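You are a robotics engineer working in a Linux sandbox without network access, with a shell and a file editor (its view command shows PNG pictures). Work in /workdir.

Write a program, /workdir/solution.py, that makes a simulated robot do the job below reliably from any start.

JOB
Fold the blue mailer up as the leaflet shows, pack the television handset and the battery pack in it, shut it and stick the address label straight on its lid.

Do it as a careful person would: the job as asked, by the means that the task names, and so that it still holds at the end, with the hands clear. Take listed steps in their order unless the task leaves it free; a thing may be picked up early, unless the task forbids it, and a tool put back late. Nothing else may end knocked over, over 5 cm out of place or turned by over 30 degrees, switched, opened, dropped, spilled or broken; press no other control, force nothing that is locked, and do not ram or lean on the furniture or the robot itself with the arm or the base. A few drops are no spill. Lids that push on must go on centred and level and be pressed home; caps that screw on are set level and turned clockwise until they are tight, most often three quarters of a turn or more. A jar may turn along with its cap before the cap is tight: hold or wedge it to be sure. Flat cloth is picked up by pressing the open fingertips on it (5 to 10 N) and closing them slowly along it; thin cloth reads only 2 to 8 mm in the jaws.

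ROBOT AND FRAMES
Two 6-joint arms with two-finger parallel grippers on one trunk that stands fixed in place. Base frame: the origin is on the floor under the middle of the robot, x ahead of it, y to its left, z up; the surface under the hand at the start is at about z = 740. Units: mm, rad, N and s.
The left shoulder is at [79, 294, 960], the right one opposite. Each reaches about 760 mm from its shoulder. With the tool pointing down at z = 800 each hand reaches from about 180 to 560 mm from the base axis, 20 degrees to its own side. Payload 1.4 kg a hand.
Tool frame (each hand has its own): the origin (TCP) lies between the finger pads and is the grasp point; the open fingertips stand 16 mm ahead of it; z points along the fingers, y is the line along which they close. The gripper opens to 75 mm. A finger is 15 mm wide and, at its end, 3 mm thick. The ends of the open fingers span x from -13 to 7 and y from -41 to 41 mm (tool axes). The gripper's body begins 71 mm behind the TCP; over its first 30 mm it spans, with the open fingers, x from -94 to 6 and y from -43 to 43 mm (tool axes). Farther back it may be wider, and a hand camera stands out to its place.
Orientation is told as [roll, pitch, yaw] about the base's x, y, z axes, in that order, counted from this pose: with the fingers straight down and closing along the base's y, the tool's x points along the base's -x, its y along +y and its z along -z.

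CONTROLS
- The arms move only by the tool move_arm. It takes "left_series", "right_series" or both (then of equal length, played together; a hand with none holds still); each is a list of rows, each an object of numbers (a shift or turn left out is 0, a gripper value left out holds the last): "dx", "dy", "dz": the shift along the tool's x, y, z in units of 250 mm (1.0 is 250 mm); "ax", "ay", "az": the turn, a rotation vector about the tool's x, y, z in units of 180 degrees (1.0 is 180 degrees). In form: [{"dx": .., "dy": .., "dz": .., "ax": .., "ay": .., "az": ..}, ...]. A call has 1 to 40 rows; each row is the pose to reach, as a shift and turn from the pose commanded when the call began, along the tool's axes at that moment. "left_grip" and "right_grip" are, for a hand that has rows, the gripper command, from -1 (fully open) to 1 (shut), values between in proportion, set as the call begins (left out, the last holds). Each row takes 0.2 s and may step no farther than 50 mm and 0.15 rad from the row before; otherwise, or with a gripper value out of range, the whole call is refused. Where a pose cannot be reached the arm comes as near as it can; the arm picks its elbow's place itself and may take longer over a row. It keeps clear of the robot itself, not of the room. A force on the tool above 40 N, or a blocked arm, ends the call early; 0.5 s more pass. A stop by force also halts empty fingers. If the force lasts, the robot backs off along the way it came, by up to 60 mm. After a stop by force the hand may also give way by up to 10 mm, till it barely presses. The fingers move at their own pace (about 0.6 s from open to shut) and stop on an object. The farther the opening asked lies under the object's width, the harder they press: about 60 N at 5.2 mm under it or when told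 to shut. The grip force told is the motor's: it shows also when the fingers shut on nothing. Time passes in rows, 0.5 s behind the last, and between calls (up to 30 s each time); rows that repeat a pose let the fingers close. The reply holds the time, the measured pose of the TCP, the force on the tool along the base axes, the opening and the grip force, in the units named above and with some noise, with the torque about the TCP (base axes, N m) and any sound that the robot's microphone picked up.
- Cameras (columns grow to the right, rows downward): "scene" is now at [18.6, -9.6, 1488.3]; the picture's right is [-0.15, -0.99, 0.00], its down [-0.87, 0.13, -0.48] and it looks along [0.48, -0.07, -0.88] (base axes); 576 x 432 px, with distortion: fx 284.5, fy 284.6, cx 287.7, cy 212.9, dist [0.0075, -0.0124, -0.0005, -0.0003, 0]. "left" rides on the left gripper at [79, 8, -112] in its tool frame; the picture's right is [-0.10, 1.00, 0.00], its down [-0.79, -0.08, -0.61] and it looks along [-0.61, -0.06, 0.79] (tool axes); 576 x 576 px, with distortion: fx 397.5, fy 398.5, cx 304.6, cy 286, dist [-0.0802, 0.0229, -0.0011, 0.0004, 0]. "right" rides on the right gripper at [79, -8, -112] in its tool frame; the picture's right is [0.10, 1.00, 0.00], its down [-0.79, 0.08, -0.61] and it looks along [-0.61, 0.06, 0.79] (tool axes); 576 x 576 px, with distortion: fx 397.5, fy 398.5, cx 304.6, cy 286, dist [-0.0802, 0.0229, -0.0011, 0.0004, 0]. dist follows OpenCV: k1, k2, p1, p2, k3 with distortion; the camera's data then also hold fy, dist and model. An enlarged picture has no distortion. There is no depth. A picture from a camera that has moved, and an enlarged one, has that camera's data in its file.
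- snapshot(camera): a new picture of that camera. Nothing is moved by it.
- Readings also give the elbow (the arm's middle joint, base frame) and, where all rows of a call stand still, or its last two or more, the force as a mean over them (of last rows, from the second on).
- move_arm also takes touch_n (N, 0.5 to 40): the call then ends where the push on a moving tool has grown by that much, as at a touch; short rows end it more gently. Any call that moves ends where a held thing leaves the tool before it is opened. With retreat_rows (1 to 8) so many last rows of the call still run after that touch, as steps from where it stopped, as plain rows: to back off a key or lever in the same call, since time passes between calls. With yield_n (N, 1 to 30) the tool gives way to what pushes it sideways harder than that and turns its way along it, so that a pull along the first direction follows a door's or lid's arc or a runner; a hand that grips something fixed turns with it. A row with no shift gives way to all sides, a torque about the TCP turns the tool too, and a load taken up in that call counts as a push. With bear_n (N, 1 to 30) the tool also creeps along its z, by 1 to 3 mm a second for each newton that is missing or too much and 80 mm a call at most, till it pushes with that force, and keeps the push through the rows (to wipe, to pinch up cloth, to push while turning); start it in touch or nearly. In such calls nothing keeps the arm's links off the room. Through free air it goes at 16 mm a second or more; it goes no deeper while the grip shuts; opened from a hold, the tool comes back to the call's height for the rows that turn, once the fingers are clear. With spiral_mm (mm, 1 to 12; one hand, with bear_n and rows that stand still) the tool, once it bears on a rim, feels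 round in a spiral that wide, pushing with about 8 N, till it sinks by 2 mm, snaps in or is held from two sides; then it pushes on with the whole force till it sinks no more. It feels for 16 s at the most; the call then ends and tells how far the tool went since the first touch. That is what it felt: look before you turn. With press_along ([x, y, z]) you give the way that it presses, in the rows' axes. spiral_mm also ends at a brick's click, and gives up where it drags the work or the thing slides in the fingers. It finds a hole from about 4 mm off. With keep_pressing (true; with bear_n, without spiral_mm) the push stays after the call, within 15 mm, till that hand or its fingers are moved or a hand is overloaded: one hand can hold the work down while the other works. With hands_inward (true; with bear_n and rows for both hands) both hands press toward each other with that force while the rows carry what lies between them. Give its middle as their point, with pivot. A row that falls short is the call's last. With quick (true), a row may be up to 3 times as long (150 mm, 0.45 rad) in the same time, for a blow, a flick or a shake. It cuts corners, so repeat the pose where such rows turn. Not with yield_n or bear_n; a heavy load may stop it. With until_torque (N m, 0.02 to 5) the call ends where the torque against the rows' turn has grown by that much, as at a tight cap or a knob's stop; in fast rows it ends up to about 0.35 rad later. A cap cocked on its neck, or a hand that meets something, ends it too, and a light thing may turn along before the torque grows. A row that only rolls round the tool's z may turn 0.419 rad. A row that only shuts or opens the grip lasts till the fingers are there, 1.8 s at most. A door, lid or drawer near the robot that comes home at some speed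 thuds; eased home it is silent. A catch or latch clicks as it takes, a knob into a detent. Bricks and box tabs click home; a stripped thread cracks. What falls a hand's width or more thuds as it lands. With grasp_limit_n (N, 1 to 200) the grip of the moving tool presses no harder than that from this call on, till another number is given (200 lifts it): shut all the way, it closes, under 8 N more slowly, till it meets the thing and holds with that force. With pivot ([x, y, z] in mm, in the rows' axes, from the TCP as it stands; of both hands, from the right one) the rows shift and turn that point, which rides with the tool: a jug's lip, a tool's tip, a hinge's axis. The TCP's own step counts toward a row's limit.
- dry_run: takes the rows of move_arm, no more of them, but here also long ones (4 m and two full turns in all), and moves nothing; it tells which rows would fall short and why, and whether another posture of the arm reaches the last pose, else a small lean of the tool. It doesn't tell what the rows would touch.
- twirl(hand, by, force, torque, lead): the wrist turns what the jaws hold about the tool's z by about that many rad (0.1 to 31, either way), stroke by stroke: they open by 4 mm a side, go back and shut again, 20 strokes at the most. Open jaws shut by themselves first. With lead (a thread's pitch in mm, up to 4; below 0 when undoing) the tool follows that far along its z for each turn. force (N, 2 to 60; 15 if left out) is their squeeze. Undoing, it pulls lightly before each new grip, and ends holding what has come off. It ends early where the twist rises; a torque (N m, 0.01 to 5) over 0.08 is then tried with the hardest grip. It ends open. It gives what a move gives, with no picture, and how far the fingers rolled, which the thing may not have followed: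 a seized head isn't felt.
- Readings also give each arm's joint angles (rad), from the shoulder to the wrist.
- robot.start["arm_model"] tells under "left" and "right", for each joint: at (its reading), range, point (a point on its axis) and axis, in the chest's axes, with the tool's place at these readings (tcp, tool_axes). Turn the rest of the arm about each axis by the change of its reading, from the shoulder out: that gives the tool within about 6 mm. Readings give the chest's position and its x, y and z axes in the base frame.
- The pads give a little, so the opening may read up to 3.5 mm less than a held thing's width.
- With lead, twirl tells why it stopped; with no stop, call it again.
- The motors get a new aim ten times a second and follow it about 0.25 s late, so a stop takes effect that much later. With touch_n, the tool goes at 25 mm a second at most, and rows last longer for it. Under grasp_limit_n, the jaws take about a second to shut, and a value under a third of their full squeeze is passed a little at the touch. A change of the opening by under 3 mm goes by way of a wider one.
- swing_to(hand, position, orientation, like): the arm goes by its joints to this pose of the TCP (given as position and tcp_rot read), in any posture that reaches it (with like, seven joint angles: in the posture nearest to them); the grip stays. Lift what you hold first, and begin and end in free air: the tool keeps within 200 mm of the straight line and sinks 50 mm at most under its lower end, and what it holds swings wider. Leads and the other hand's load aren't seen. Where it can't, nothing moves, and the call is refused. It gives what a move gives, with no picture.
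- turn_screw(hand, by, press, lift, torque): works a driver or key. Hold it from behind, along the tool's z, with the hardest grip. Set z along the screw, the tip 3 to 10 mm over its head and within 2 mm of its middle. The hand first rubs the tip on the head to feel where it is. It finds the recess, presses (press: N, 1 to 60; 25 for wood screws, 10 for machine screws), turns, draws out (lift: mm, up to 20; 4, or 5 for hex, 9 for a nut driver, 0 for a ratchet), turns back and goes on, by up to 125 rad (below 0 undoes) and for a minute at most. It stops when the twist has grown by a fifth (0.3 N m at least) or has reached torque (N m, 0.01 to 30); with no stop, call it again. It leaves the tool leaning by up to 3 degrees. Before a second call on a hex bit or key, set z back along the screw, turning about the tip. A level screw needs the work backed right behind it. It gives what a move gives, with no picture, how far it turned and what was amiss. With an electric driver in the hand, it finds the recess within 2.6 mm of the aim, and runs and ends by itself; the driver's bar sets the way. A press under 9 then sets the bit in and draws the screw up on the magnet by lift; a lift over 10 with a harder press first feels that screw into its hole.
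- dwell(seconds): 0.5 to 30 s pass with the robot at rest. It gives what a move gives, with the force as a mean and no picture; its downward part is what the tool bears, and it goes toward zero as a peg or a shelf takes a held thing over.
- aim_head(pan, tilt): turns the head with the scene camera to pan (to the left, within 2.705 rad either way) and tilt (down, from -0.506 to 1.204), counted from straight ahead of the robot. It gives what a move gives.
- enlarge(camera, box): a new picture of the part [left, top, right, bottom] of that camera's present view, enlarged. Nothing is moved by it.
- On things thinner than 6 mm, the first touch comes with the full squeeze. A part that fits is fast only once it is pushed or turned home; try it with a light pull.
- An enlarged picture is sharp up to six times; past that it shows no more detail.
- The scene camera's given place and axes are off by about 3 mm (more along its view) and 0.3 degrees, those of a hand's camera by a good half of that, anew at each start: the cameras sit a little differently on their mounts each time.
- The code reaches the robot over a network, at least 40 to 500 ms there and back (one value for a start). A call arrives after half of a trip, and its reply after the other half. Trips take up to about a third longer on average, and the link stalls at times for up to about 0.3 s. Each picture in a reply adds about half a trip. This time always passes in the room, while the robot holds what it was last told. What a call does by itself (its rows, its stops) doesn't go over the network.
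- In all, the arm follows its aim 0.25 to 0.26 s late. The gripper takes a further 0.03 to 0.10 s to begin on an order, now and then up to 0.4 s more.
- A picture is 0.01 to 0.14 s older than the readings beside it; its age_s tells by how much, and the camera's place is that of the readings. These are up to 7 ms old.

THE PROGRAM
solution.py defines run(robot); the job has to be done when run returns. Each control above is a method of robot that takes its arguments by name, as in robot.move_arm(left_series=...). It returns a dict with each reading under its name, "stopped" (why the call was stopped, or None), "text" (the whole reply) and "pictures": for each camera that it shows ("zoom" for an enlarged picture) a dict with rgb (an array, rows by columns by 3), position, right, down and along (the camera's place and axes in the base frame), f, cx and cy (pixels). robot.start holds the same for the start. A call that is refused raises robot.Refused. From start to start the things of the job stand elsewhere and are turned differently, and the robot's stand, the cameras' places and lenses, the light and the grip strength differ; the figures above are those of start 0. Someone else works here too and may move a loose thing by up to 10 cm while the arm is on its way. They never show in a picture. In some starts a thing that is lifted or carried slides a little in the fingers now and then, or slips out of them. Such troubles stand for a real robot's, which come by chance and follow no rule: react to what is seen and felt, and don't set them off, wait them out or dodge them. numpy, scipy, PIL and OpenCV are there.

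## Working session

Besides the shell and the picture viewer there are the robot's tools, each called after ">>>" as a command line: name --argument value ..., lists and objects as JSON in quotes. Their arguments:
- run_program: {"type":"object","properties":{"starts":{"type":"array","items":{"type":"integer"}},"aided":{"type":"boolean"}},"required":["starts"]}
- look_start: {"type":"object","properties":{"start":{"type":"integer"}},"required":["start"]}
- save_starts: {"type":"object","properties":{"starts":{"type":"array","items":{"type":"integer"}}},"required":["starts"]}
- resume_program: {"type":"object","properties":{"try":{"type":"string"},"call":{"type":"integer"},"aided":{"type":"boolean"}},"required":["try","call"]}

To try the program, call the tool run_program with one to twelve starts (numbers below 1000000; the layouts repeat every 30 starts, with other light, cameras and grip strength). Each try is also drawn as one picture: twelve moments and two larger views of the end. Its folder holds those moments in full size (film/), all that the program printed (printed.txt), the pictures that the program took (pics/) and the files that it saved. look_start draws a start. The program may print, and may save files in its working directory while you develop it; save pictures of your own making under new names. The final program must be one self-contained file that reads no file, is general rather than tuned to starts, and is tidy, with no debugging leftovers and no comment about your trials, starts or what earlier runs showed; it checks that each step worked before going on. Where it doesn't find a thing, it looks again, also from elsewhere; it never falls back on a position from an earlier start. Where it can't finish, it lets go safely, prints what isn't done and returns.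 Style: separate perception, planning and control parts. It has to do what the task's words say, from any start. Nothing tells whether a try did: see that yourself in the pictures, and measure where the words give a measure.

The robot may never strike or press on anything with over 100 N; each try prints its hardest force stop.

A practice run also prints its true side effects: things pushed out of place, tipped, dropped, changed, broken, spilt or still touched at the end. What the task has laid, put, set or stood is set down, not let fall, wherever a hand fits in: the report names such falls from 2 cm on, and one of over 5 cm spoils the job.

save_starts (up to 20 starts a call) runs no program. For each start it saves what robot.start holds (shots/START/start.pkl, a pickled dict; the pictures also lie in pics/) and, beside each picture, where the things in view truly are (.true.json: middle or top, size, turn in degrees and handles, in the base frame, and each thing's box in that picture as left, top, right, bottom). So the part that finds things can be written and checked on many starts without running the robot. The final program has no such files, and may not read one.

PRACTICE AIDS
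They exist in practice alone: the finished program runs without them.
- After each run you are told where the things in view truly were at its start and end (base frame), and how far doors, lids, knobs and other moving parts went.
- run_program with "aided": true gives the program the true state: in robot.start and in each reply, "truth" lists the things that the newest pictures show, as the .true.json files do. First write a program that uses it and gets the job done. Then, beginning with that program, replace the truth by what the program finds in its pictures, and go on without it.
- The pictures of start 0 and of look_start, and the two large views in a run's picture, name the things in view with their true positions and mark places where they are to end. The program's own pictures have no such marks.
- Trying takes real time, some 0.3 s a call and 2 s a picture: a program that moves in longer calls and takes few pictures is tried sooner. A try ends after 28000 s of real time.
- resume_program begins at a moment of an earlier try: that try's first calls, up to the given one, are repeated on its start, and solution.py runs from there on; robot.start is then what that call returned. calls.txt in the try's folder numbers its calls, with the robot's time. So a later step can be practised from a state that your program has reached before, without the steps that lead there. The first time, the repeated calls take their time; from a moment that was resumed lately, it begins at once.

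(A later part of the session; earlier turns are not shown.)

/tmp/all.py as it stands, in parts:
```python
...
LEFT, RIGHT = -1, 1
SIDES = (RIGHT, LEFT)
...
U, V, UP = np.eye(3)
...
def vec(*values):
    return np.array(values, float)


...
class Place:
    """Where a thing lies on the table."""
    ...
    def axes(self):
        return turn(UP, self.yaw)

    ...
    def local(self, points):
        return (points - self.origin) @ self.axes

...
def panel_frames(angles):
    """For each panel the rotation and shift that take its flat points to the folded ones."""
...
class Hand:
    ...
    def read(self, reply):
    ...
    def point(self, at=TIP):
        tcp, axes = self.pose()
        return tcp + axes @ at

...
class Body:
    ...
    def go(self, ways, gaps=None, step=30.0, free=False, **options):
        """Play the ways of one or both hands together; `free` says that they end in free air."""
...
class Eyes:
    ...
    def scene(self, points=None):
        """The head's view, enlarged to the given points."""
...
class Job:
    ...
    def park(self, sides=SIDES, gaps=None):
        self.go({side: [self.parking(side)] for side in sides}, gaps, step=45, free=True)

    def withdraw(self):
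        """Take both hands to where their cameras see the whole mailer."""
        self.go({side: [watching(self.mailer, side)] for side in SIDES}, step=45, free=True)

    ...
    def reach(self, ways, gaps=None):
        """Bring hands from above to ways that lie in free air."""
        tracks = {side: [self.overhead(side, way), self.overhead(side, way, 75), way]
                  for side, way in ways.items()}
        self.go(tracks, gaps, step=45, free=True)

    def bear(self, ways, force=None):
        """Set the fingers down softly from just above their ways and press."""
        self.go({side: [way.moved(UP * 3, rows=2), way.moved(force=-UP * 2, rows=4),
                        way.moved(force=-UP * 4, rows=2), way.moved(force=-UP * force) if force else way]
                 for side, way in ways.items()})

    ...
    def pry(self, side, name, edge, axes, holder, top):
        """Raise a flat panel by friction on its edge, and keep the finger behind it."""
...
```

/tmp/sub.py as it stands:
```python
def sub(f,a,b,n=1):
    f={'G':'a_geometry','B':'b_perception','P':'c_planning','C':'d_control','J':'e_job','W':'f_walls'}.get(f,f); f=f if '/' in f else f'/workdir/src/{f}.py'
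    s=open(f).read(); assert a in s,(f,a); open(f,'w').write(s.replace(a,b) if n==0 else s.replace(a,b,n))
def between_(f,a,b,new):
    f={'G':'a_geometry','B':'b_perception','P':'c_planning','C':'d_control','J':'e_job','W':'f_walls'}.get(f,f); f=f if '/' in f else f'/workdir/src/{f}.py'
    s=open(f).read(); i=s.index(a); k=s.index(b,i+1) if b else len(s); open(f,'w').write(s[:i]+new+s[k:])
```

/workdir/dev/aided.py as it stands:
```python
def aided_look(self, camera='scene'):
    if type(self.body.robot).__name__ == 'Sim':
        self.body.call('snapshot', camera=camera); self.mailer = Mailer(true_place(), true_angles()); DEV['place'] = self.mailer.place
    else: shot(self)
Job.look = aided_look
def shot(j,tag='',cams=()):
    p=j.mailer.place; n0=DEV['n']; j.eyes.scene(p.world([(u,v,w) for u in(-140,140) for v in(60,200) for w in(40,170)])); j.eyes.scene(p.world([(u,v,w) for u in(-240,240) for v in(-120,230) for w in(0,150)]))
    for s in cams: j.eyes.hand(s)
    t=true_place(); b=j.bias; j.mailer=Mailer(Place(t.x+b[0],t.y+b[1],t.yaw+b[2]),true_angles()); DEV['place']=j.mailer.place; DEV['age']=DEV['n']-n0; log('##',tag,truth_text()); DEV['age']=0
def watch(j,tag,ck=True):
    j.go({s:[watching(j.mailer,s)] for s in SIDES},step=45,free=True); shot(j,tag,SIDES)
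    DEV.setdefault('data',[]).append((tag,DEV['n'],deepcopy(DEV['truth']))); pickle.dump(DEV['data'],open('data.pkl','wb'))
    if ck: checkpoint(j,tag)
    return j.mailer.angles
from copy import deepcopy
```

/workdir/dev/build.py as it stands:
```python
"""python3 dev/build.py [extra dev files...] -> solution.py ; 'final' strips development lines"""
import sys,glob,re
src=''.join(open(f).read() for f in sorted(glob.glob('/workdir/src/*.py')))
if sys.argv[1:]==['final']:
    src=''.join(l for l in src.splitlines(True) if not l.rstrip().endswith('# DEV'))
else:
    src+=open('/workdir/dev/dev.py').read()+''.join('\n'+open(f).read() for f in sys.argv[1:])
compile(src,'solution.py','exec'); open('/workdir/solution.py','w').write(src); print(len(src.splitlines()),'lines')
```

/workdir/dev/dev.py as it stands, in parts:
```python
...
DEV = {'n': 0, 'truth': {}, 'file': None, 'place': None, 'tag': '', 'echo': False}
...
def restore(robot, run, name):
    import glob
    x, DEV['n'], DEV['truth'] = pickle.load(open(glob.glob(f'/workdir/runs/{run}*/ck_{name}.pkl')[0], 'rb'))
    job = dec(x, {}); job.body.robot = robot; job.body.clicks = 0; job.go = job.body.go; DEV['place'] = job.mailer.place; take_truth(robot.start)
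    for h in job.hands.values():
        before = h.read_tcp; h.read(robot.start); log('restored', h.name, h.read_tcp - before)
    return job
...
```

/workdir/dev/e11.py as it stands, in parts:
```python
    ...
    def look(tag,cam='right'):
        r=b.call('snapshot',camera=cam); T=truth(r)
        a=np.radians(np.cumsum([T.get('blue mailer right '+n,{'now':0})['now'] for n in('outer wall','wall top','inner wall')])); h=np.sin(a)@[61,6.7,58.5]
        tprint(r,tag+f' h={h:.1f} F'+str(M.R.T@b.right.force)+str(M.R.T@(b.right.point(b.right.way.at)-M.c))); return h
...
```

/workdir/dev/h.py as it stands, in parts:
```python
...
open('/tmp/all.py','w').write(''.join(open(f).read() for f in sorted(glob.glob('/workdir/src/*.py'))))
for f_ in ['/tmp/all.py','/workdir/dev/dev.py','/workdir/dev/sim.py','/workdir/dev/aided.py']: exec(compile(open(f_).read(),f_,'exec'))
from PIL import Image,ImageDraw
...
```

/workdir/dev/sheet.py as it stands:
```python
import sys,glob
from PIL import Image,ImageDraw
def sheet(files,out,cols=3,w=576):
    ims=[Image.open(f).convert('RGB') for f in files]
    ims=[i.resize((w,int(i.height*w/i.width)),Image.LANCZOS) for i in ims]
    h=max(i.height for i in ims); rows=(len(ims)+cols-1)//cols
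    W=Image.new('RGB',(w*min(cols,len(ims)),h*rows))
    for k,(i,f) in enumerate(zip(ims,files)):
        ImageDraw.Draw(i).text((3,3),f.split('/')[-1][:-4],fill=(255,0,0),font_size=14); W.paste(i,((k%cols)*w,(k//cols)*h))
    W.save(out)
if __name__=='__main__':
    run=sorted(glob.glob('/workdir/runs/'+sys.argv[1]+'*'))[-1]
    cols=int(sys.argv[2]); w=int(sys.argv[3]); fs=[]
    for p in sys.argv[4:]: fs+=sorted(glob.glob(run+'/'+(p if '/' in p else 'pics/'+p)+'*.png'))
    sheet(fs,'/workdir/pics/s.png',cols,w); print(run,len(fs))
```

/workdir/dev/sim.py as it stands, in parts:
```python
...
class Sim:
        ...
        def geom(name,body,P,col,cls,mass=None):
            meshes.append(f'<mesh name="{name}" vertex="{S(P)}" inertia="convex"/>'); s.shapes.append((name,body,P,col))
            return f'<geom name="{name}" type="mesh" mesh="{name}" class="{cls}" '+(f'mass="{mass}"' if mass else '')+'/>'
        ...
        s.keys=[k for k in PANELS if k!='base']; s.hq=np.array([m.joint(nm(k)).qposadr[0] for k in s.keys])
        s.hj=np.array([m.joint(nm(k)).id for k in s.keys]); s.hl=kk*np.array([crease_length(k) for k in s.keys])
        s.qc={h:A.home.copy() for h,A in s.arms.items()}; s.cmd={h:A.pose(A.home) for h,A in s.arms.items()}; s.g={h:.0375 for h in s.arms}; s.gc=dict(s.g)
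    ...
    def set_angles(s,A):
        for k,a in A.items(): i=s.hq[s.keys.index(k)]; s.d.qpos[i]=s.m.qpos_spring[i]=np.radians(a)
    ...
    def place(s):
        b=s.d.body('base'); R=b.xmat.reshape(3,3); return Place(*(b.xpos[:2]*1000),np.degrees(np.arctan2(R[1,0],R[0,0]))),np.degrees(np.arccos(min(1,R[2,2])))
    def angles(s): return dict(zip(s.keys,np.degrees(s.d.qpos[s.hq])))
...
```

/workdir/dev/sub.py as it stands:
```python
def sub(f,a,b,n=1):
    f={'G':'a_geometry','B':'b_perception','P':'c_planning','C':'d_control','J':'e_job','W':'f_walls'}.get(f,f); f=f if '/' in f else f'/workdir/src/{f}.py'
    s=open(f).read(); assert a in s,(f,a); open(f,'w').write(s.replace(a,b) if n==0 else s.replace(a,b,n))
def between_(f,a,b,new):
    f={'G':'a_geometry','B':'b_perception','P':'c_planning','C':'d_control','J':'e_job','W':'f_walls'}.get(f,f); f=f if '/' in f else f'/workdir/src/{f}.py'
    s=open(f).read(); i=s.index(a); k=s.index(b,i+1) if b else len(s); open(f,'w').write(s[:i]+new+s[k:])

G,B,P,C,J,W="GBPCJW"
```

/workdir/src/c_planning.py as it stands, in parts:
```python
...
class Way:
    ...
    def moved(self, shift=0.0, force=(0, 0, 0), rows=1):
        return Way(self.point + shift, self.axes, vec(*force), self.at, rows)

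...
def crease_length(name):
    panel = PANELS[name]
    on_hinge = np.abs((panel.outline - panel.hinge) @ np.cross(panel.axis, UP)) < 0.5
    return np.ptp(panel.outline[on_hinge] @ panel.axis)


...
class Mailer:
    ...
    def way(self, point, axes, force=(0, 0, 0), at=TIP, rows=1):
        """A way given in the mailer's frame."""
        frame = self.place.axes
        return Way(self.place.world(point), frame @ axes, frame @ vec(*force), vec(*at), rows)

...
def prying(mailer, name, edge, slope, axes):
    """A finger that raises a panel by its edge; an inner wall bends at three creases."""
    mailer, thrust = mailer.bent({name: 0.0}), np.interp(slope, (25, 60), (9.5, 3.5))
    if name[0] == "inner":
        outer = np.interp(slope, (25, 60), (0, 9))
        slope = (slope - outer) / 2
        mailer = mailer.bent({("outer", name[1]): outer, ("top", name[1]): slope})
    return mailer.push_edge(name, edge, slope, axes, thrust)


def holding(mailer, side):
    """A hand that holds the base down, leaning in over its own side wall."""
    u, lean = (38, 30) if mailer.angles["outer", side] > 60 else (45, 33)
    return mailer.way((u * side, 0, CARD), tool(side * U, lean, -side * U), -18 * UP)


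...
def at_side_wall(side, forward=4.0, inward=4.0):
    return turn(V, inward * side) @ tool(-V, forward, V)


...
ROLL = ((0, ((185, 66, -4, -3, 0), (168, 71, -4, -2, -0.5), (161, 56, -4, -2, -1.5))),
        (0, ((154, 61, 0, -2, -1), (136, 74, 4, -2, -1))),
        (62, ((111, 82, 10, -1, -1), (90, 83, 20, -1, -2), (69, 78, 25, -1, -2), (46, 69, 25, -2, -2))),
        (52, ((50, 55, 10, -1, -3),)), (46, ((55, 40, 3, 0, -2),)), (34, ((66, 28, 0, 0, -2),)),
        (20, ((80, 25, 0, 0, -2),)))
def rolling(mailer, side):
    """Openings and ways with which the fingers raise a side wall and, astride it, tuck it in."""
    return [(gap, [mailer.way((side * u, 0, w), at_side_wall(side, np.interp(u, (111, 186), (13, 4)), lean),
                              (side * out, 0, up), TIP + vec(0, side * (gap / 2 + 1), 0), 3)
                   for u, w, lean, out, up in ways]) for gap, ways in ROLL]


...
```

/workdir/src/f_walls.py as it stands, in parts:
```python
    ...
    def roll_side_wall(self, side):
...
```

>>> resume_program --try "068_start19" --call 260 --aided true

```text
start 19: the program ran to its end; ended at 641 s after 18 calls; force stops 0; side effects: order is still touched; picture: runs/070_start19/film.png
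truly, at the start (base frame, mm): blue mailer middle [344.0, -33.0, 741.0], turned -100.0 degrees; television handset middle [586.0, 404.0, 749.0], turned -23.0 degrees; blue mailer inside top [348.0, -34.0, 743.0], turned -100.0 degrees; battery pack middle [577.0, 236.0, 748.0], turned 178.0 degrees; address label middle [426.0, -299.0, 815.0], turned -80.0 degrees; blue mailer right outer wall middle [321.0, -160.0, 741.0], turned to -0.0 degrees (shut 90.0, open 0.0); blue mailer right front ear middle [241.0, -135.0, 741.0], turned to -0.0 degrees (shut 90.0, open 0.0); blue mailer right wall top middle [315.0, -193.0, 741.0], turned to 0.0 degrees (shut 90.0, open 0.0); blue mailer front wall middle [261.0, -18.0, 741.0], turned to -0.0 degrees (shut 90.0, open 0.0); blue mailer right back ear middle [405.0, -165.0, 741.0], turned to 0.0 degrees (shut 90.0, open 0.0); blue mailer right inner wall middle [310.0, -226.0, 741.0], turned to 0.0 degrees (shut 90.0, open 0.0); blue mailer back wall middle [427.0, -48.0, 741.0], turned to -0.0 degrees (shut 90.0, open 0.0); blue mailer left front ear middle [283.0, 98.0, 741.0], turned to -0.0 degrees (shut 90.0, open 0.0); blue mailer left inner wall middle [379.0, 160.0, 741.0], turned to 0.0 degrees (shut 90.0, open 0.0); blue mailer left wall top middle [373.0, 127.0, 741.0], turned to 0.0 degrees (shut 90.0, open 0.0); blue mailer left outer wall middle [367.0, 94.0, 741.0], turned to -0.0 degrees (shut 90.0, open 0.0)
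truly, at the end (base frame, mm): blue mailer middle [414.0, 72.0, 741.0], turned -85.0 degrees; television handset middle [586.0, 404.0, 749.0], turned -23.0 degrees; blue mailer inside top [418.0, 72.0, 743.0], turned -85.0 degrees; battery pack middle [577.0, 236.0, 748.0], turned 178.0 degrees; blue mailer right inner wall middle [421.0, -19.0, 773.0], turned to 95.3 degrees (shut 90.0, open 0.0); blue mailer right outer wall middle [422.0, -26.0, 772.0], turned to 89.5 degrees (shut 90.0, open 0.0); blue mailer right front ear middle [388.0, -26.0, 773.0], turned to 89.4 degrees (shut 90.0, open 0.0); blue mailer right back ear middle [455.0, -20.0, 773.0], turned to 89.4 degrees (shut 90.0, open 0.0); blue mailer right wall top middle [421.0, -23.0, 803.0], turned to 83.9 degrees (shut 90.0, open 0.0); blue mailer left front ear middle [373.0, 164.0, 773.0], turned to 89.6 degrees (shut 90.0, open 0.0); blue mailer front wall middle [357.0, 67.0, 772.0], turned to 84.4 degrees (shut 90.0, open 0.0); blue mailer back wall middle [471.0, 77.0, 772.0], turned to 83.3 degrees (shut 90.0, open 0.0); blue mailer left back ear middle [439.0, 170.0, 773.0], turned to 87.2 degrees (shut 90.0, open 0.0); blue mailer left inner wall middle [399.0, 254.0, 770.0], turned to 9.5 degrees (shut 90.0, open 0.0); blue mailer left outer wall middle [403.0, 201.0, 741.0], turned to 0.0 degrees (shut 90.0, open 0.0); blue mailer left wall top middle [400.0, 233.0, 744.0], turned to 43.6 degrees (shut 90.0, open 0.0)
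truly, parts that move: blue mailer right outer wall turns from 90 (shut) to 0 (open) degrees: -0 at the start, -0 to 89.5 on the way, 89.5 at the end; blue mailer right front ear turns from 90 (shut) to 0 (open) degrees: -0 at the start, -0 to 89.4 on the way, 89.4 at the end; blue mailer right wall top turns from 90 (shut) to 0 (open) degrees: 0 at the start, 0 to 84 on the way, 83.9 at the end; blue mailer front wall turns from 90 (shut) to 0 (open) degrees: -0 at the start, -0 to 84.4 on the way, 84.4 at the end; blue mailer right back ear turns from 90 (shut) to 0 (open) degrees: 0 at the start, 0 to 89.4 on the way, 89.4 at the end; blue mailer right inner wall turns from 90 (shut) to 0 (open) degrees: 0 at the start, 0 to 95.3 on the way, 95.3 at the end; blue mailer back wall turns from 90 (shut) to 0 (open) degrees: -0 at the start, -0 to 83.3 on the way, 83.3 at the end; blue mailer left front ear turns from 90 (shut) to 0 (open) degrees: -0 at the start, -0 to 89.6 on the way, 89.6 at the end
ck pried 266
```

```bash
cd /workdir; cut -c1-240 runs/070*/log.txt; python3 dev/sheet.py 070 3 460 'pics/*'
```

```text
restored right [0.5 0.7 1.2]
restored left [ 0.6  0.  -0.4]
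[264] pry<run t=622 |r[38 -5  0] P[ -4.4  -0.2 -18.5] g0 plan[38  0  2][ -5   0 -20] |l[-224   -3   -3] P[ 8.7  0.4 -2.2] g0 plan[-227    0    0][10  0 -4] box(414,72,-85,t0) F=84 B=83 Rfe=89 Rbe=89 Ro=90 Rt=84 Ri=95 Lfe=90
[265] pry<run t=627 |r[40 -5 -1] P[ -1.7  -0.2 -18.4] g0 plan[38  0  2][ -2   0 -20] |l[-196   -2   57] P[ 3.   0.4 -2. ] g0 plan[-203    0   59][ 4  0 -3] Lo=5 Lt=32 Li=23
=== checkpoint pried at call 266
[267] run<run t=630 |l[-181   -2   68] P[ 2.   0.6 -1.6] g0 plan[-186    0   66][3 0 0] Lo=8 Lt=42 Li=24
      =84 Ri=95 Lfe=90 Lbe=87 Lo=8 Lt=42 Li=24
[269] run<run t=632 |l[-167   -2   71] P[ 1.6  0.5 -0.9] g0 plan[-169    0   71][2 0 0] Lt=55
      =84 Ri=95 Lfe=90 Lbe=87 Lo=8 Lt=55 Li=24
[271] run<run t=634 |l[-158   -2   56] P[ 1.3  0.4 -2. ] g0 plan[-162    0   56][ 2  0 -2] Lt=74 Li=22
      90 Rt=84 Ri=95 Lfe=90 Lbe=87 Lt=74 Li=22
[273] run<run t=637 |l[-151   -1   59] P[ 1.1 -0.   0.6] g0 plan[-155    0   61][ 2  0 -1] Lo=4 Lt=79 Li=21
      =84 Ri=95 Lfe=90 Lbe=87 Lo=4 Lt=79 Li=21
[275] run<run t=638 |l[-143   -1   65] P[ 1.3 -0.   0.7] g0 plan[-146    0   67][ 2  0 -1] Lo=10 Li=20
      84 Ri=95 Lfe=90 Lbe=87 Lo=10 Lt=79 Li=20
[277] run<run t=640 |l[-129   -1   73] P[0.2 0.1 0.5] g0 plan[-137    0   74][ 2  0 -1] Lt=44 Li=10
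      0 Rt=84 Ri=95 Lfe=90 Lbe=87 Lt=44? Li=10
real time 67
/workdir/runs/070_start19 6
```

View /workdir/pics/s.png

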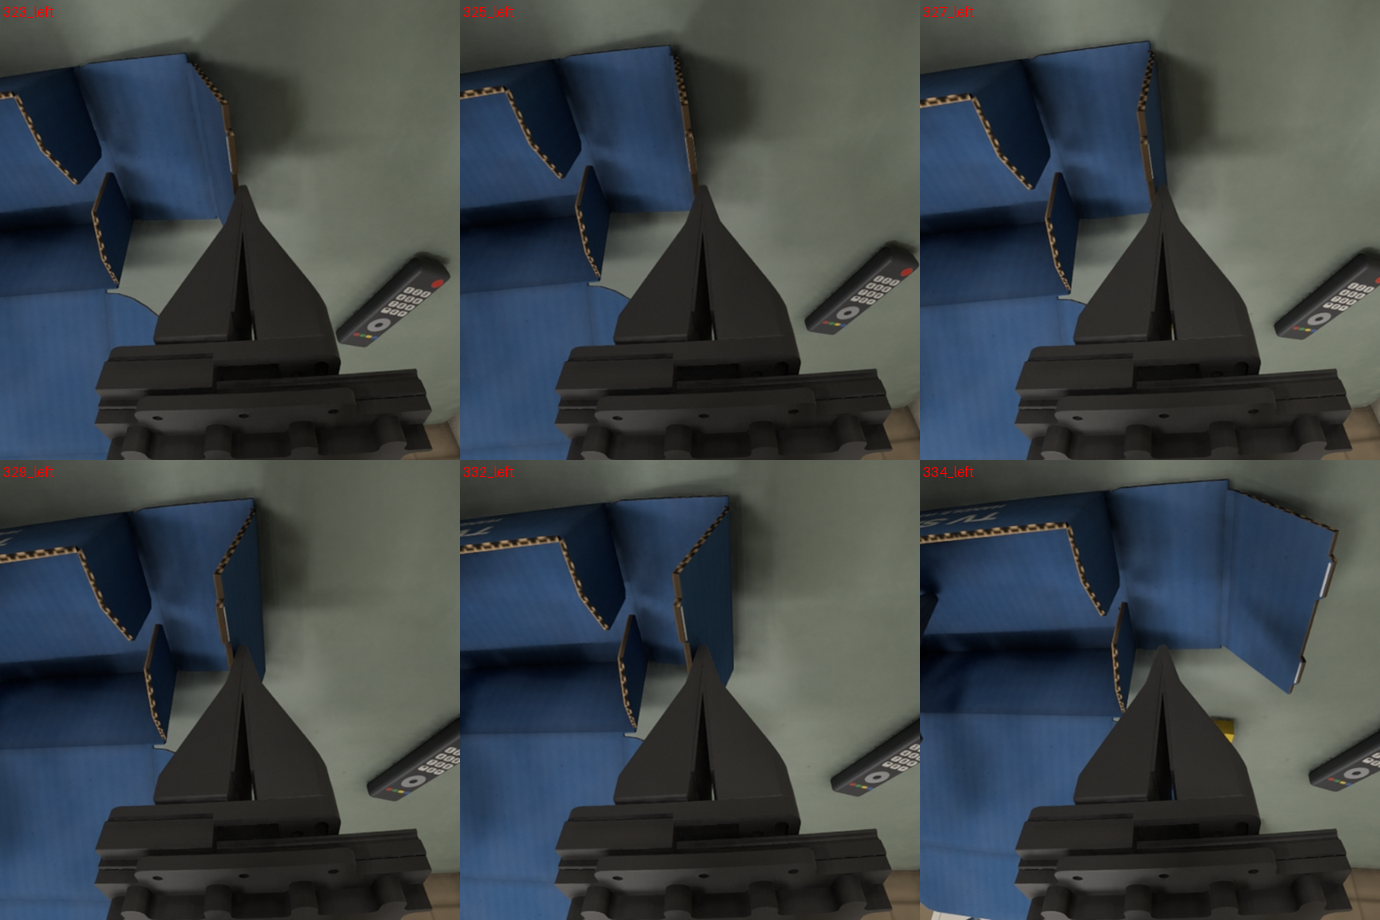

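```bash
cd /workdir; cat > /tmp/e.py <<'E'
exec(open('/workdir/dev/sub.py').read())
between_(P,"ROLL = (","        (52, ",'''ROLL = ((0, ((194, 42, -4, -3.5, -2),)),
        (0, ((177, 63, -2, -2, 0), (153, 79, 2, -1.5, 0), (127, 89, 8, -1.3, -0.5))),
        (62, ((101, 92, 15, -1, -1), (76, 88, 22, -1, -1), (56, 78, 25, -1, -2), (46, 67, 25, -2, -2))),
''')
E
python3 /tmp/e.py; cat > dev/r8.py <<'E'
@guarded
def run(robot):
    DEV['quiet']=('scene','hand','park','checkpoint','bear','watch','calibrate','reach','twist','lift_off'); DEV['plan']=1
    j=restore(robot,'068','ears'); m=j.mailer; side=LEFT; DEV['roll chunk']=4
    j.roll_side_wall(LEFT)
    watch(j,'walls'); j.park(); shot(j); j.eyes.scene()
E
python3 dev/build.py dev/aided.py dev/r8.py
```

```text
1598 lines
```

>>> resume_program --try "068_start19" --call 260 --aided true

```text
start 19: the program ran to its end; ended at 656 s after 22 calls; force stops 0; side effects: none; picture: runs/071_start19/film.png
truly, at the start (base frame, mm): blue mailer middle [344.0, -33.0, 741.0], turned -100.0 degrees; television handset middle [586.0, 404.0, 749.0], turned -23.0 degrees; blue mailer inside top [348.0, -34.0, 743.0], turned -100.0 degrees; battery pack middle [577.0, 236.0, 748.0], turned 178.0 degrees; address label middle [426.0, -299.0, 815.0], turned -80.0 degrees; blue mailer right outer wall middle [321.0, -160.0, 741.0], turned to -0.0 degrees (shut 90.0, open 0.0); blue mailer right front ear middle [241.0, -135.0, 741.0], turned to -0.0 degrees (shut 90.0, open 0.0); blue mailer right wall top middle [315.0, -193.0, 741.0], turned to 0.0 degrees (shut 90.0, open 0.0); blue mailer front wall middle [261.0, -18.0, 741.0], turned to -0.0 degrees (shut 90.0, open 0.0); blue mailer right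 back ear middle [405.0, -165.0, 741.0], turned to 0.0 degrees (shut 90.0, open 0.0); blue mailer right inner wall middle [310.0, -226.0, 741.0], turned to 0.0 degrees (shut 90.0, open 0.0); blue mailer back wall middle [427.0, -48.0, 741.0], turned to -0.0 degrees (shut 90.0, open 0.0); blue mailer left front ear middle [283.0, 98.0, 741.0], turned to -0.0 degrees (shut 90.0, open 0.0); blue mailer left inner wall middle [379.0, 160.0, 741.0], turned to 0.0 degrees (shut 90.0, open 0.0); blue mailer left wall top middle [373.0, 127.0, 741.0], turned to 0.0 degrees (shut 90.0, open 0.0); blue mailer left outer wall middle [367.0, 94.0, 741.0], turned to -0.0 degrees (shut 90.0, open 0.0)
truly, at the end (base frame, mm): blue mailer middle [414.0, 72.0, 741.0], turned -85.0 degrees; television handset middle [586.0, 404.0, 749.0], turned -23.0 degrees; blue mailer inside top [418.0, 73.0, 743.0], turned -85.0 degrees; address label middle [426.0, -299.0, 815.0], turned -80.0 degrees; blue mailer right wall top middle [421.0, -23.0, 803.0], turned to 83.9 degrees (shut 90.0, open 0.0); blue mailer right inner wall middle [421.0, -19.0, 773.0], turned to 95.4 degrees (shut 90.0, open 0.0); blue mailer right outer wall middle [421.0, -26.0, 772.0], turned to 89.5 degrees (shut 90.0, open 0.0); blue mailer right front ear middle [388.0, -25.0, 773.0], turned to 89.4 degrees (shut 90.0, open 0.0); blue mailer right back ear middle [455.0, -20.0, 773.0], turned to 89.4 degrees (shut 90.0, open 0.0); blue mailer front wall middle [357.0, 68.0, 772.0], turned to 84.3 degrees (shut 90.0, open 0.0); blue mailer back wall middle [471.0, 77.0, 772.0], turned to 83.3 degrees (shut 90.0, open 0.0); blue mailer left front ear middle [373.0, 165.0, 773.0], turned to 88.9 degrees (shut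 90.0, open 0.0); blue mailer right lid wing middle [514.0, -27.0, 846.0], turned to 24.6 degrees (shut 90.0, open 0.0); blue mailer left back ear middle [440.0, 171.0, 773.0], turned to 87.5 degrees (shut 90.0, open 0.0); blue mailer lid middle [512.0, 80.0, 839.0], turned to -38.7 degrees (shut 90.0, open 0.0); blue mailer left lid wing middle [504.0, 189.0, 839.0], turned to -1.1 degrees (shut 90.0, open 0.0)
truly, parts that move: blue mailer right outer wall turns from 90 (shut) to 0 (open) degrees: -0 at the start, -0 to 89.5 on the way, 89.5 at the end; blue mailer right front ear turns from 90 (shut) to 0 (open) degrees: -0 at the start, -0 to 89.4 on the way, 89.4 at the end; blue mailer right wall top turns from 90 (shut) to 0 (open) degrees: 0 at the start, 0 to 84 on the way, 83.9 at the end; blue mailer front wall turns from 90 (shut) to 0 (open) degrees: -0 at the start, -0 to 84.4 on the way, 84.3 at the end; blue mailer right back ear turns from 90 (shut) to 0 (open) degrees: 0 at the start, 0 to 89.4 on the way, 89.4 at the end; blue mailer right inner wall turns from 90 (shut) to 0 (open) degrees: 0 at the start, 0 to 95.4 on the way, 95.4 at the end; blue mailer back wall turns from 90 (shut) to 0 (open) degrees: -0 at the start, -0 to 83.3 on the way, 83.3 at the end; blue mailer left front ear turns from 90 (shut) to 0 (open) degrees: -0 at the start, -0 to 89.6 on the way, 88.9 at the end
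EXC Setback("a side wall's tabs did not click home")
```

```bash
cd /workdir; cut -c1-200 runs/071*/log.txt
```

```text
restored right [0.5 0.7 1.2]
restored left [ 0.6  0.  -0.4]
[264] pry<roll_side_wall t=622 |r[37 -6  0] P[ -4.5  -0.1 -18.4] g0 plan[38  0  2][ -5   0 -20] |l[-225   -3   -3] P[ 8.6  0.4 -2.1] g0 plan[-227    0    0][10  0 -4] box(414,72,-85,t0) F=84 B=83 Rfe=
[265] pry<roll_side_wall t=627 |r[39 -6  0] P[ -1.7  -0.1 -18.3] g0 plan[38  0  2][ -2   0 -20] |l[-196   -2   57] P[ 3.1  0.4 -1.4] g0 plan[-203    0   59][ 4  0 -3] Lo=5 Lt=17 Li=38
[266] roll_side_wall<run t=629 |l[-201   -3   45] P[ 4.6  0.3 -4.2] g0 plan[-195    0   42][ 4  0 -2] Lt=11 Li=44
[267] insist<roll_side_wall t=630 |l[-169   -2   69] P[ 1.5  0.3 -0.2] g0 plan[-170    0   68][2 0 0] Lo=8 Lt=17 Li=63
[268] insist<roll_side_wall t=632 |l[-131   -1   86] P[ 0.1  0.1 -0.2] g0 plan[-137    0   86][1 0 0] Li=29
[269] insist<roll_side_wall t=633 |l[-122    0   89] P[0.  0.  0.4] g0 plan[-128    0   89][1 0 0]
[270] insist<roll_side_wall t=635 |l[-122   -4   78] P[0.1 0.3 0.2] g61 plan[-123    0   81][ 1  0 -1] Lt=3
[271] insist<roll_side_wall t=636 |l[-92  -5  63] P[-0.1  0.   0.4] g61 plan[-92   0  68][ 1  0 -2]
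[272] insist<roll_side_wall t=638 |l[-73  -6  48] P[-0.8 -0.3  1.7] g61 plan[-75   0  53][ 2  0 -2]
[273] insist<roll_side_wall t=639
[274] insist<roll_side_wall t=640 |l[-78  -5  43] P[-0.1 -0.2  0.4] g52 plan[-77   0  50][ 1  0 -3]
[275] insist<roll_side_wall t=642 |l[-82  -2  33] P[ 0.1  0.2 -0.3] g46 plan[-79   0  39][ 0  0 -2]
[276] insist<roll_side_wall t=644 |l[-87  -5  23] P[-0.1  0.2  0. ] g34 plan[-84   0  28][ 0  0 -2]
[277] insist<roll_side_wall t=645 |l[-95  -5  18] P[ 0.1 -0.1  1.2] g20 plan[-91   0  25][ 0  0 -2] Lbe=88
[278] insist<lock_tabs t=647 |l[-99  -8  18] P[ 0.1 -0.3  1.1] g11 plan[-95  -4  24][ 0  0 -2]
[279] insist<lock_tabs t=649 |l[-97  -9  18] P[-0.4 -0.4 -0.2] g2 plan[-95  -4  24][ 0  0 -4] Lfe=89
[280] insist<lock_tabs t=650 |l[-97  -9  18] P[-0.4 -0.4 -0.4] g23 plan[-95  -4  24][ 0  0 -4]
Traceback (most recent call last):
  File "solution.py", line 1515, in run
    try: f(robot)
         ~^^^^^^^
  File "solution.py", line 1597, in run
    j.roll_side_wall(LEFT)
    ~~~~~~~~~~~~~~~~^^^^^^
  File "solution.py", line 1449, in roll_side_wall
    raise Setback("a side wall's tabs did not click home")
<run_path>.Setback: a side wall's tabs did not click home

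real time 83
```

```bash
cd /workdir; cat > /tmp/e.py <<'E'
exec(open('/workdir/dev/sub.py').read())
between_(P,"ROLL = (","        (52, ",'''ROLL = ((0, ((196, 59, 26, -2.5, 0), (176, 54, 28, -2.5, 0))),
        (0, ((149, 71, 26, -1.5, 0), (127, 81, 22, -1.3, -0.5))),
        (62, ((103, 86, 22, -1, -1), (82, 83, 25, -1, -1), (68, 73, 25, -1, -2), (44, 70, 25, -2, -2))),
''')
sub(P,"outer = np.interp(slope, (25, 60), (0, 9))","outer = np.interp(slope, (20, 54), (0, 12))")
sub(P,"np.interp(slope, (25, 60), (9.5, 3.5))","np.interp(slope, (25, 54), (9.5, 3))")
sub('/workdir/dev/sim.py',"s.hl=kk*np.array([crease_length(k) for k in s.keys])","s.hl=kk*np.array([crease_length(k)*(.97 if k[0]=='top' else 1) for k in s.keys])")
E
python3 /tmp/e.py; cat > /tmp/t6.py <<'E'
import sys
exec(open('/workdir/dev/h.py').read())
side=-1; DEV['echo']=True; L=[]; log=lambda *a:0
def trial(mu,dz,du,start=None):
    sim=Sim(Place(415,72,-89),[],mu=(mu,.5,.4)); j=Job(sim); j.park(gaps={1:0,-1:0})
    A={'back':83,'front':83,'lid':-36,('wing',RIGHT):24}
    for s in SIDES: A['back ear',s]=A['front ear',s]=89
    if start: A.update({(k,side):a for k,a in zip(('outer','top','inner'),start)})
    sim.set_angles(A); sim.run(.5,None); j.look(); j.withdraw(); j.look(); m=j.mailer
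    st=lambda: '(%d %d %d)'%tuple(sim.angles()[k,side] for k in('outer','top','inner'))
    R=rolling(m,side); sh=m.place.axes@vec(du*side,0,dz); o=f'mu{mu} dz{dz} du{du} {start}: '
    if not start:
        j.pry(side, ("inner", side), vec(side * 224.5, 0), at_side_wall(side, 4, -4), holding(m, -side), 54)
    else:
        h=holding(m,-side); w=R[0][1][0]; w0=w.moved(m.place.axes@vec(side*34,0,-50)); j.reach({side:w0,-side:h.moved(14*UP)}); j.bear({-side:h})
        R[0][1][0]=w.moved(-26*UP)
    o+=st()
    for gap,ways in R[:-1]:
        for w in ways: j.go({side:[w.moved(sh,w.force,3)]},{side:gap},step=10); o+=st()
    print(o,flush=True)
for a in eval(sys.argv[1]):
    try: trial(*a)
    except Setback as e: print(a,e)
E
(python3 /tmp/t6.py "[(.62,0,0),(.62,5,0),(.62,-5,0),(.45,0,0,(4,10,7)),(.45,0,0,(4,44,10))]" & python3 /tmp/t6.py "[(.75,5,-4),(.62,-4,4),(.45,0,0,(18,10,6)),(.45,0,0,(3,3,29)),(.45,0,0,(45,35,10)),(.45,0,0,(51,51,60))]"; wait) 2>&1 | cut -c1-250
```

```text
mu0.62 dz0 du0 None: (14 33 16)(12 31 15)(15 39 18)(31 46 18)(49 46 17)(67 42 14)(85 38 12)(91 48 17)(92 60 18)(91 78 18)(90 90 25)(90 96 42)
mu0.75 dz5 du-4 None: (14 33 16)(15 32 15)(12 50 18)(29 55 18)(45 55 17)(58 55 17)(73 54 16)(80 61 18)(92 59 16)(92 74 18)(91 88 20)(91 91 39)
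mu0.62 dz-4 du4 None: (14 33 16)(11 29 14)(8 44 19)(22 55 18)(37 60 18)(52 61 17)(69 62 17)(77 71 18)(91 67 16)(90 83 19)(90 93 28)(90 99 42)
mu0.62 dz5 du0 None: (14 33 16)(14 31 15)(15 41 18)(32 46 18)(48 45 17)(65 43 15)(81 40 14)(90 45 16)(92 56 18)(91 73 18)(90 89 20)(90 95 36)
mu0.45 dz0 du0 (18, 10, 6): (17 9 5)(21 13 8)(31 21 14)(48 19 12)(64 19 12)(79 19 12)(91 23 14)(92 43 20)(92 57 22)(91 75 22)(90 89 26)(89 94 45)
mu0.62 dz-5 du0 None: (14 33 16)(11 31 15)(6 48 18)(22 60 18)(38 63 18)(54 64 17)(71 63 16)(80 71 18)(91 68 16)(91 83 19)(89 90 31)(89 95 48)
mu0.45 dz0 du0 (3, 3, 29): (2 2 28)(3 8 41)(16 13 51)(30 16 56)(45 17 57)(55 19 63)(70 18 63)(77 23 68)(91 20 64)(91 30 72)(89 46 75)(89 60 82)
mu0.45 dz0 du0 (4, 10, 7): (3 9 6)(4 22 17)(21 29 21)(45 22 15)(62 21 14)(78 21 13)(91 23 15)(92 42 22)(92 55 24)(91 73 24)(90 89 27)(89 93 46)
mu0.45 dz0 du0 (45, 35, 10): (44 34 9)(44 34 9)(44 34 9)(47 36 10)(58 42 13)(65 50 16)(76 53 17)(83 62 21)(91 61 22)(91 73 27)(90 87 30)(90 95 44)
mu0.45 dz0 du0 (4, 44, 10): (3 43 9)(3 43 9)(10 58 15)(14 71 20)(3 43 9)(3 43 9)(3 43 9)(3 43 9)(3 43 9)(3 43 9)(3 43 9)(3 43 9)
mu0.45 dz0 du0 (51, 51, 60): (50 51 60)(50 51 60)(50 51 60)(50 51 60)(50 51 60)(50 51 60)(50 51 60)(40 64 57)(42 77 43)(60 68 47)(65 65 51)(68 68 47)
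```

```bash
cd /workdir; sed -i 's/((196, 59, 26, -2.5, 0), (176, 54, 28, -2.5, 0))/((196, 61, 28, -2.5, 0), (173, 60, 30, -2, 0))/; s/((149, 71, 26, -1.5, 0), (127, 81, 22, -1.3, -0.5))/((149, 70, 28, -1.5, 0), (127, 80, 24, -1.3, -0.5))/' src/c_planning.py; python3 dev/build.py dev/aided.py dev/r8.py
```

```text
1598 lines
```

>>> resume_program --try "068_start19" --call 260 --aided true

```text
start 19: the program ran to its end; ended at 656 s after 21 calls; force stops 0; side effects: none; picture: runs/072_start19/film.png
truly, at the start (base frame, mm): blue mailer middle [344.0, -33.0, 741.0], turned -100.0 degrees; television handset middle [586.0, 404.0, 749.0], turned -23.0 degrees; blue mailer inside top [348.0, -34.0, 743.0], turned -100.0 degrees; battery pack middle [577.0, 236.0, 748.0], turned 178.0 degrees; address label middle [426.0, -299.0, 815.0], turned -80.0 degrees; blue mailer right outer wall middle [321.0, -160.0, 741.0], turned to -0.0 degrees (shut 90.0, open 0.0); blue mailer right front ear middle [241.0, -135.0, 741.0], turned to -0.0 degrees (shut 90.0, open 0.0); blue mailer right wall top middle [315.0, -193.0, 741.0], turned to 0.0 degrees (shut 90.0, open 0.0); blue mailer front wall middle [261.0, -18.0, 741.0], turned to -0.0 degrees (shut 90.0, open 0.0); blue mailer right back ear middle [405.0, -165.0, 741.0], turned to 0.0 degrees (shut 90.0, open 0.0); blue mailer right inner wall middle [310.0, -226.0, 741.0], turned to 0.0 degrees (shut 90.0, open 0.0); blue mailer back wall middle [427.0, -48.0, 741.0], turned to -0.0 degrees (shut 90.0, open 0.0); blue mailer left front ear middle [283.0, 98.0, 741.0], turned to -0.0 degrees (shut 90.0, open 0.0); blue mailer left inner wall middle [379.0, 160.0, 741.0], turned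 to 0.0 degrees (shut 90.0, open 0.0); blue mailer left wall top middle [373.0, 127.0, 741.0], turned to 0.0 degrees (shut 90.0, open 0.0); blue mailer left outer wall middle [367.0, 94.0, 741.0], turned to -0.0 degrees (shut 90.0, open 0.0)
truly, at the end (base frame, mm): blue mailer middle [414.0, 72.0, 741.0], turned -85.0 degrees; television handset middle [586.0, 404.0, 749.0], turned -23.0 degrees; blue mailer inside top [418.0, 73.0, 743.0], turned -85.0 degrees; address label middle [426.0, -299.0, 815.0], turned -80.0 degrees; blue mailer right wall top middle [421.0, -23.0, 803.0], turned to 83.9 degrees (shut 90.0, open 0.0); blue mailer right inner wall middle [421.0, -19.0, 773.0], turned to 95.4 degrees (shut 90.0, open 0.0); blue mailer right outer wall middle [422.0, -26.0, 772.0], turned to 89.5 degrees (shut 90.0, open 0.0); blue mailer right front ear middle [388.0, -25.0, 773.0], turned to 89.4 degrees (shut 90.0, open 0.0); blue mailer right back ear middle [455.0, -20.0, 773.0], turned to 89.4 degrees (shut 90.0, open 0.0); blue mailer front wall middle [357.0, 68.0, 772.0], turned to 84.1 degrees (shut 90.0, open 0.0); blue mailer back wall middle [471.0, 77.0, 772.0], turned to 83.1 degrees (shut 90.0, open 0.0); blue mailer left front ear middle [373.0, 164.0, 773.0], turned to 89.6 degrees (shut 90.0, open 0.0); blue mailer left inner wall middle [401.0, 226.0, 784.0], turned to 4.7 degrees (shut 90.0, open 0.0); blue mailer right lid wing middle [515.0, -27.0, 846.0], turned to 24.6 degrees (shut 90.0, open 0.0); blue mailer lid middle [512.0, 81.0, 839.0], turned to -38.7 degrees (shut 90.0, open 0.0); blue mailer left back ear middle [440.0, 171.0, 773.0], turned to 87.5 degrees (shut 90.0, open 0.0)
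truly, parts that move: blue mailer right outer wall turns from 90 (shut) to 0 (open) degrees: -0 at the start, -0 to 89.5 on the way, 89.5 at the end; blue mailer right front ear turns from 90 (shut) to 0 (open) degrees: -0 at the start, -0 to 89.4 on the way, 89.4 at the end; blue mailer right wall top turns from 90 (shut) to 0 (open) degrees: 0 at the start, 0 to 84 on the way, 83.9 at the end; blue mailer front wall turns from 90 (shut) to 0 (open) degrees: -0 at the start, -0 to 84.4 on the way, 84.1 at the end; blue mailer right back ear turns from 90 (shut) to 0 (open) degrees: 0 at the start, 0 to 89.4 on the way, 89.4 at the end; blue mailer right inner wall turns from 90 (shut) to 0 (open) degrees: 0 at the start, 0 to 95.4 on the way, 95.4 at the end; blue mailer back wall turns from 90 (shut) to 0 (open) degrees: -0 at the start, -0 to 83.3 on the way, 83.1 at the end; blue mailer left front ear turns from 90 (shut) to 0 (open) degrees: -0 at the start, -0 to 100.7 on the way, 89.6 at the end
EXC Setback("a side wall's tabs did not click home")
```

```bash
cd /workdir; cut -c1-200 runs/072*/log.txt
```

```text
restored right [0.5 0.7 1.2]
restored left [ 0.6  0.  -0.4]
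[264] pry<roll_side_wall t=621 |r[38 -6  0] P[ -4.6   0.  -18.6] g0 plan[38  0  2][ -5   0 -20] |l[-224   -3   -3] P[ 8.5  0.4 -2.3] g0 plan[-227    0    0][10  0 -4] box(414,72,-85,t0) F=84 B=83 Rfe=
[265] pry<roll_side_wall t=627 |r[40 -6 -1] P[ -1.3  -0.1 -18.4] g0 plan[38  0  2][ -2   0 -20] |l[-198   -2   63] P[ 2.5  0.4 -0.9] g0 plan[-202    0   64][ 3  0 -1] Lo=12 Lt=28 Li=17
[266] roll_side_wall<run t=630 |l[-174   -2   60] P[ 2.3  0.5 -0.6] g0 plan[-174    0   60][2 0 0] Lo=11 Lt=50
[267] insist<roll_side_wall t=631 |l[-143   -1   73] P[ 1.7  0.1 -1.3] g0 plan[-143    0   73][1 0 0] Lo=16 Lt=75
[268] insist<roll_side_wall t=633 |l[-128   -1   77] P[ 0.5 -0.5  1.3] g0 plan[-128    0   80][1 0 0] Lo=24 Lt=80 Li=16
[269] insist<roll_side_wall t=634 |l[-128   -3   69] P[ 1.  -0.   0.1] g62 plan[-125    0   72][ 1  0 -1] Lt=72 Li=11
[270] insist<roll_side_wall t=636 |l[-108   -3   57] P[ 1.8 -0.1 -0.8] g62 plan[-102    0   63][ 1  0 -2] Lo=11 Lt=102 Li=14
[271] insist<roll_side_wall t=638 |l[-76  -2  52] P[ 1.7 -0.1 -0.3] g62 plan[-73   0  56][ 2  0 -2] Lfe=93 Lbe=93 Lo=13 Li=13
[272] insist<roll_side_wall t=639
[273] insist<roll_side_wall t=640 |l[-77  -2  46] P[ 0.1 -0.3 -0.4] g52 plan[-77   0  50][ 1  0 -3] Lfe=90 Lbe=88 Lo=9 Li=12
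[274] insist<roll_side_wall t=642 |l[-81  -2  36] P[ 0.1 -0.1 -0.6] g46 plan[-79   0  39][ 0  0 -2] Lo=5
[275] insist<roll_side_wall t=644 |l[-85  -2  25] P[-0.   0.2 -1.4] g34 plan[-84   0  28][ 0  0 -2] Lfe=95 Lbe=95 Lo=2
[276] insist<roll_side_wall t=645 |l[-91  -1  20] P[-0.2 -0.5  1. ] g20 plan[-91   0  25][ 0  0 -2] Lfe=101 Lbe=100 Lt=152
[277] insist<lock_tabs t=647 |l[-92  -1  21] P[-0.7 -0.8  0.6] g10 plan[-95  -4  24][ 0  0 -2] Lfe=99 Lbe=99 Lt=151 Li=13
[278] insist<lock_tabs t=649 |l[-95  -2  21] P[-0.4 -0.9 -1.4] g2 plan[-95  -4  24][ 0  0 -4] Lfe=90 Lbe=90 Lo=6 Lt=87 Li=5
[279] insist<lock_tabs t=650 |l[-97  -5  20] P[-0.1 -0.6 -1.6] g22 plan[-95  -4  24][ 0  0 -4] Lbe=88
Traceback (most recent call last):
  File "solution.py", line 1515, in run
    try: f(robot)
         ~^^^^^^^
  File "solution.py", line 1597, in run
    j.roll_side_wall(LEFT)
    ~~~~~~~~~~~~~~~~^^^^^^
  File "solution.py", line 1449, in roll_side_wall
    raise Setback("a side wall's tabs did not click home")
<run_path>.Setback: a side wall's tabs did not click home

real time 95
```

```bash
cd /workdir; sed -i "s/(.97 if k\[0\]=='top' else 1)/{'top':.77,'inner':.8}.get(k[0],1)/" dev/sim.py; cat > /tmp/t6.py <<'E'
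import sys
exec(open('/workdir/dev/h.py').read())
side=-1; DEV['echo']=True; L=[]; log=lambda *a:0
OLD=ROLL
NEW=((0, ((194, 70, 30, -2, 0), (183, 81, 32, -1.6, 0), (162, 83, 30, -1.5, 0))),
        (0, ((135, 89, 26, -1.3, -0.3),)),
        (62, ((107, 93, 22, -1, -1), (82, 87, 25, -1, -1), (66, 75, 25, -1, -2), (44, 70, 25, -2, -2))))+ROLL[3:]
def trial(tab,mu,dz,du,start=None):
    global ROLL; ROLL=tab
    sim=Sim(Place(415,72,-89),[],mu=(.7,.5,.4)); j=Job(sim); j.park(gaps={1:0,-1:0})
    A={'back':83,'front':83,'lid':-36,('wing',RIGHT):24}
    for s in SIDES: A['back ear',s]=A['front ear',s]=89
    if start: A.update({(k,side):a for k,a in zip(('outer','top','inner'),start)})
    sim.set_angles(A); sim.run(.5,None); j.look(); j.withdraw(); j.look(); m=j.mailer
    def st():
        a=sim.angles(); R_,s_=panel_frames(a)['inner',side]; p=sim.place()[0].local(j.hands[side].point(j.hands[side].way.at))
        return '(%d %d %d|%d)'%(*(a[k,side] for k in('outer','top','inner')),224.5-abs((R_.T@(p-s_))[0]))
    R=rolling(m,side); sh=m.place.axes@vec(du*side,0,dz); o=f'mu{mu} dz{dz} du{du} {start}: '
    if not start:
        j.pry(side, ("inner", side), vec(side * 224.5, 0), at_side_wall(side, 4, -4), holding(m, -side), 54)
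    else:
        h=holding(m,-side); w=R[0][1][0]; w0=w.moved(m.place.axes@vec(side*34,0,-58)); j.reach({side:w0,-side:h.moved(14*UP)}); j.bear({-side:h})
        R[0][1][0]=w.moved(-26*UP); R[0][1][1]=R[0][1][1].moved(-20*UP)
    for g in range(sim.m.ngeom):
        if sim.m.geom(g).name.startswith('left_f'): sim.m.geom_friction[g,0]=mu
    o+=st()
    for gap,ways in R[:-1]:
        for w in ways: j.go({side:[w.moved(sh,w.force,3)]},{side:gap},step=10); o+=st()
    print(o,flush=True)
for a in eval(sys.argv[1]):
    try: trial(*a)
    except Setback as e: print(a[1:],e)
E
(python3 /tmp/t6.py "[(OLD,.45,0,0),(NEW,.45,0,0),(NEW,.45,5,0),(NEW,.45,-5,0),(NEW,.45,0,0,(4,10,7))]" & python3 /tmp/t6.py "[(OLD,.3,0,0),(NEW,.3,0,0),(NEW,.6,0,0),(NEW,.45,4,4),(NEW,.45,-4,-4),(NEW,.45,0,0,(18,10,6))]"; wait) 2>&1 | cut -c1-250
```

```text
mu0.3 dz0 du0 None: (11 25 31|5)(0 7 12|16)(0 7 12|38)(0 7 12|55)(0 7 12|72)(0 7 12|90)(0 7 12|111)(0 7 12|127)(0 7 12|154)(0 7 12|151)(0 7 12|148)(0 7 12|142)
mu0.45 dz0 du0 None: (11 25 31|5)(10 23 29|1)(11 34 35|12)(19 49 36|11)(8 43 23|2)(5 24 13|49)(5 24 13|67)(5 24 13|85)(5 24 13|105)(5 24 13|112)(5 24 13|116)(5 24 13|116)
mu0.3 dz0 du0 None: (11 25 31|5)(0 7 12|13)(0 7 12|19)(0 7 12|39)(0 7 12|62)(0 7 12|84)(0 7 12|110)(0 7 12|128)(0 7 12|154)(0 7 12|151)(0 7 12|148)(0 7 12|142)
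mu0.45 dz0 du0 None: (11 25 31|5)(0 7 12|13)(0 7 12|19)(0 7 12|39)(0 7 12|62)(0 7 12|84)(0 7 12|110)(0 7 12|128)(0 7 12|154)(0 7 12|151)(0 7 12|148)(0 7 12|142)
mu0.6 dz0 du0 None: (11 25 31|5)(0 7 12|13)(0 7 12|19)(0 7 12|39)(0 7 12|62)(0 7 12|84)(0 7 12|110)(0 7 12|128)(0 7 12|154)(0 7 12|151)(0 7 12|148)(0 7 12|142)
mu0.45 dz5 du0 None: (11 25 31|5)(0 7 12|11)(0 7 12|17)(0 7 12|37)(0 7 12|60)(0 7 12|83)(0 7 12|108)(0 7 12|127)(0 7 12|152)(0 7 12|150)(0 7 12|147)(0 7 12|140)
mu0.45 dz4 du4 None: (11 25 31|5)(0 7 12|7)(0 7 12|14)(0 7 12|33)(0 7 12|56)(0 7 12|79)(0 7 12|105)(0 7 12|123)(0 7 12|149)(0 7 12|146)(0 7 12|143)(0 7 12|137)
mu0.45 dz-5 du0 None: (11 25 31|5)(0 7 12|14)(0 7 12|20)(0 7 12|40)(0 7 12|63)(0 7 12|86)(0 7 12|112)(0 7 12|130)(0 7 12|155)(0 7 12|153)(0 7 12|150)(0 7 12|144)
mu0.45 dz0 du0 (4, 10, 7): (3 9 6|0)(10 23 17|11)(17 25 19|13)(33 28 21|12)(43 37 24|13)(51 50 25|8)(61 61 25|6)(62 78 25|2)(86 70 20|7)(88 80 24|13)(89 89 29|15)(89 94 46|17)
mu0.45 dz-4 du-4 None: (11 25 31|5)(0 7 12|18)(0 7 12|24)(0 7 12|44)(0 7 12|67)(0 7 12|89)(0 7 12|115)(0 7 12|134)(0 7 12|159)(0 7 12|157)(0 7 12|153)(0 7 12|147)
mu0.45 dz0 du0 (18, 10, 6): (17 9 5|11)(23 14 9|21)(27 17 11|18)(40 22 14|17)(50 29 20|19)(66 31 20|22)(85 30 19|25)(91 46 22|27)(91 59 22|9)(90 78 22|14)(89 90 27|15)(89 95 46|18)
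```

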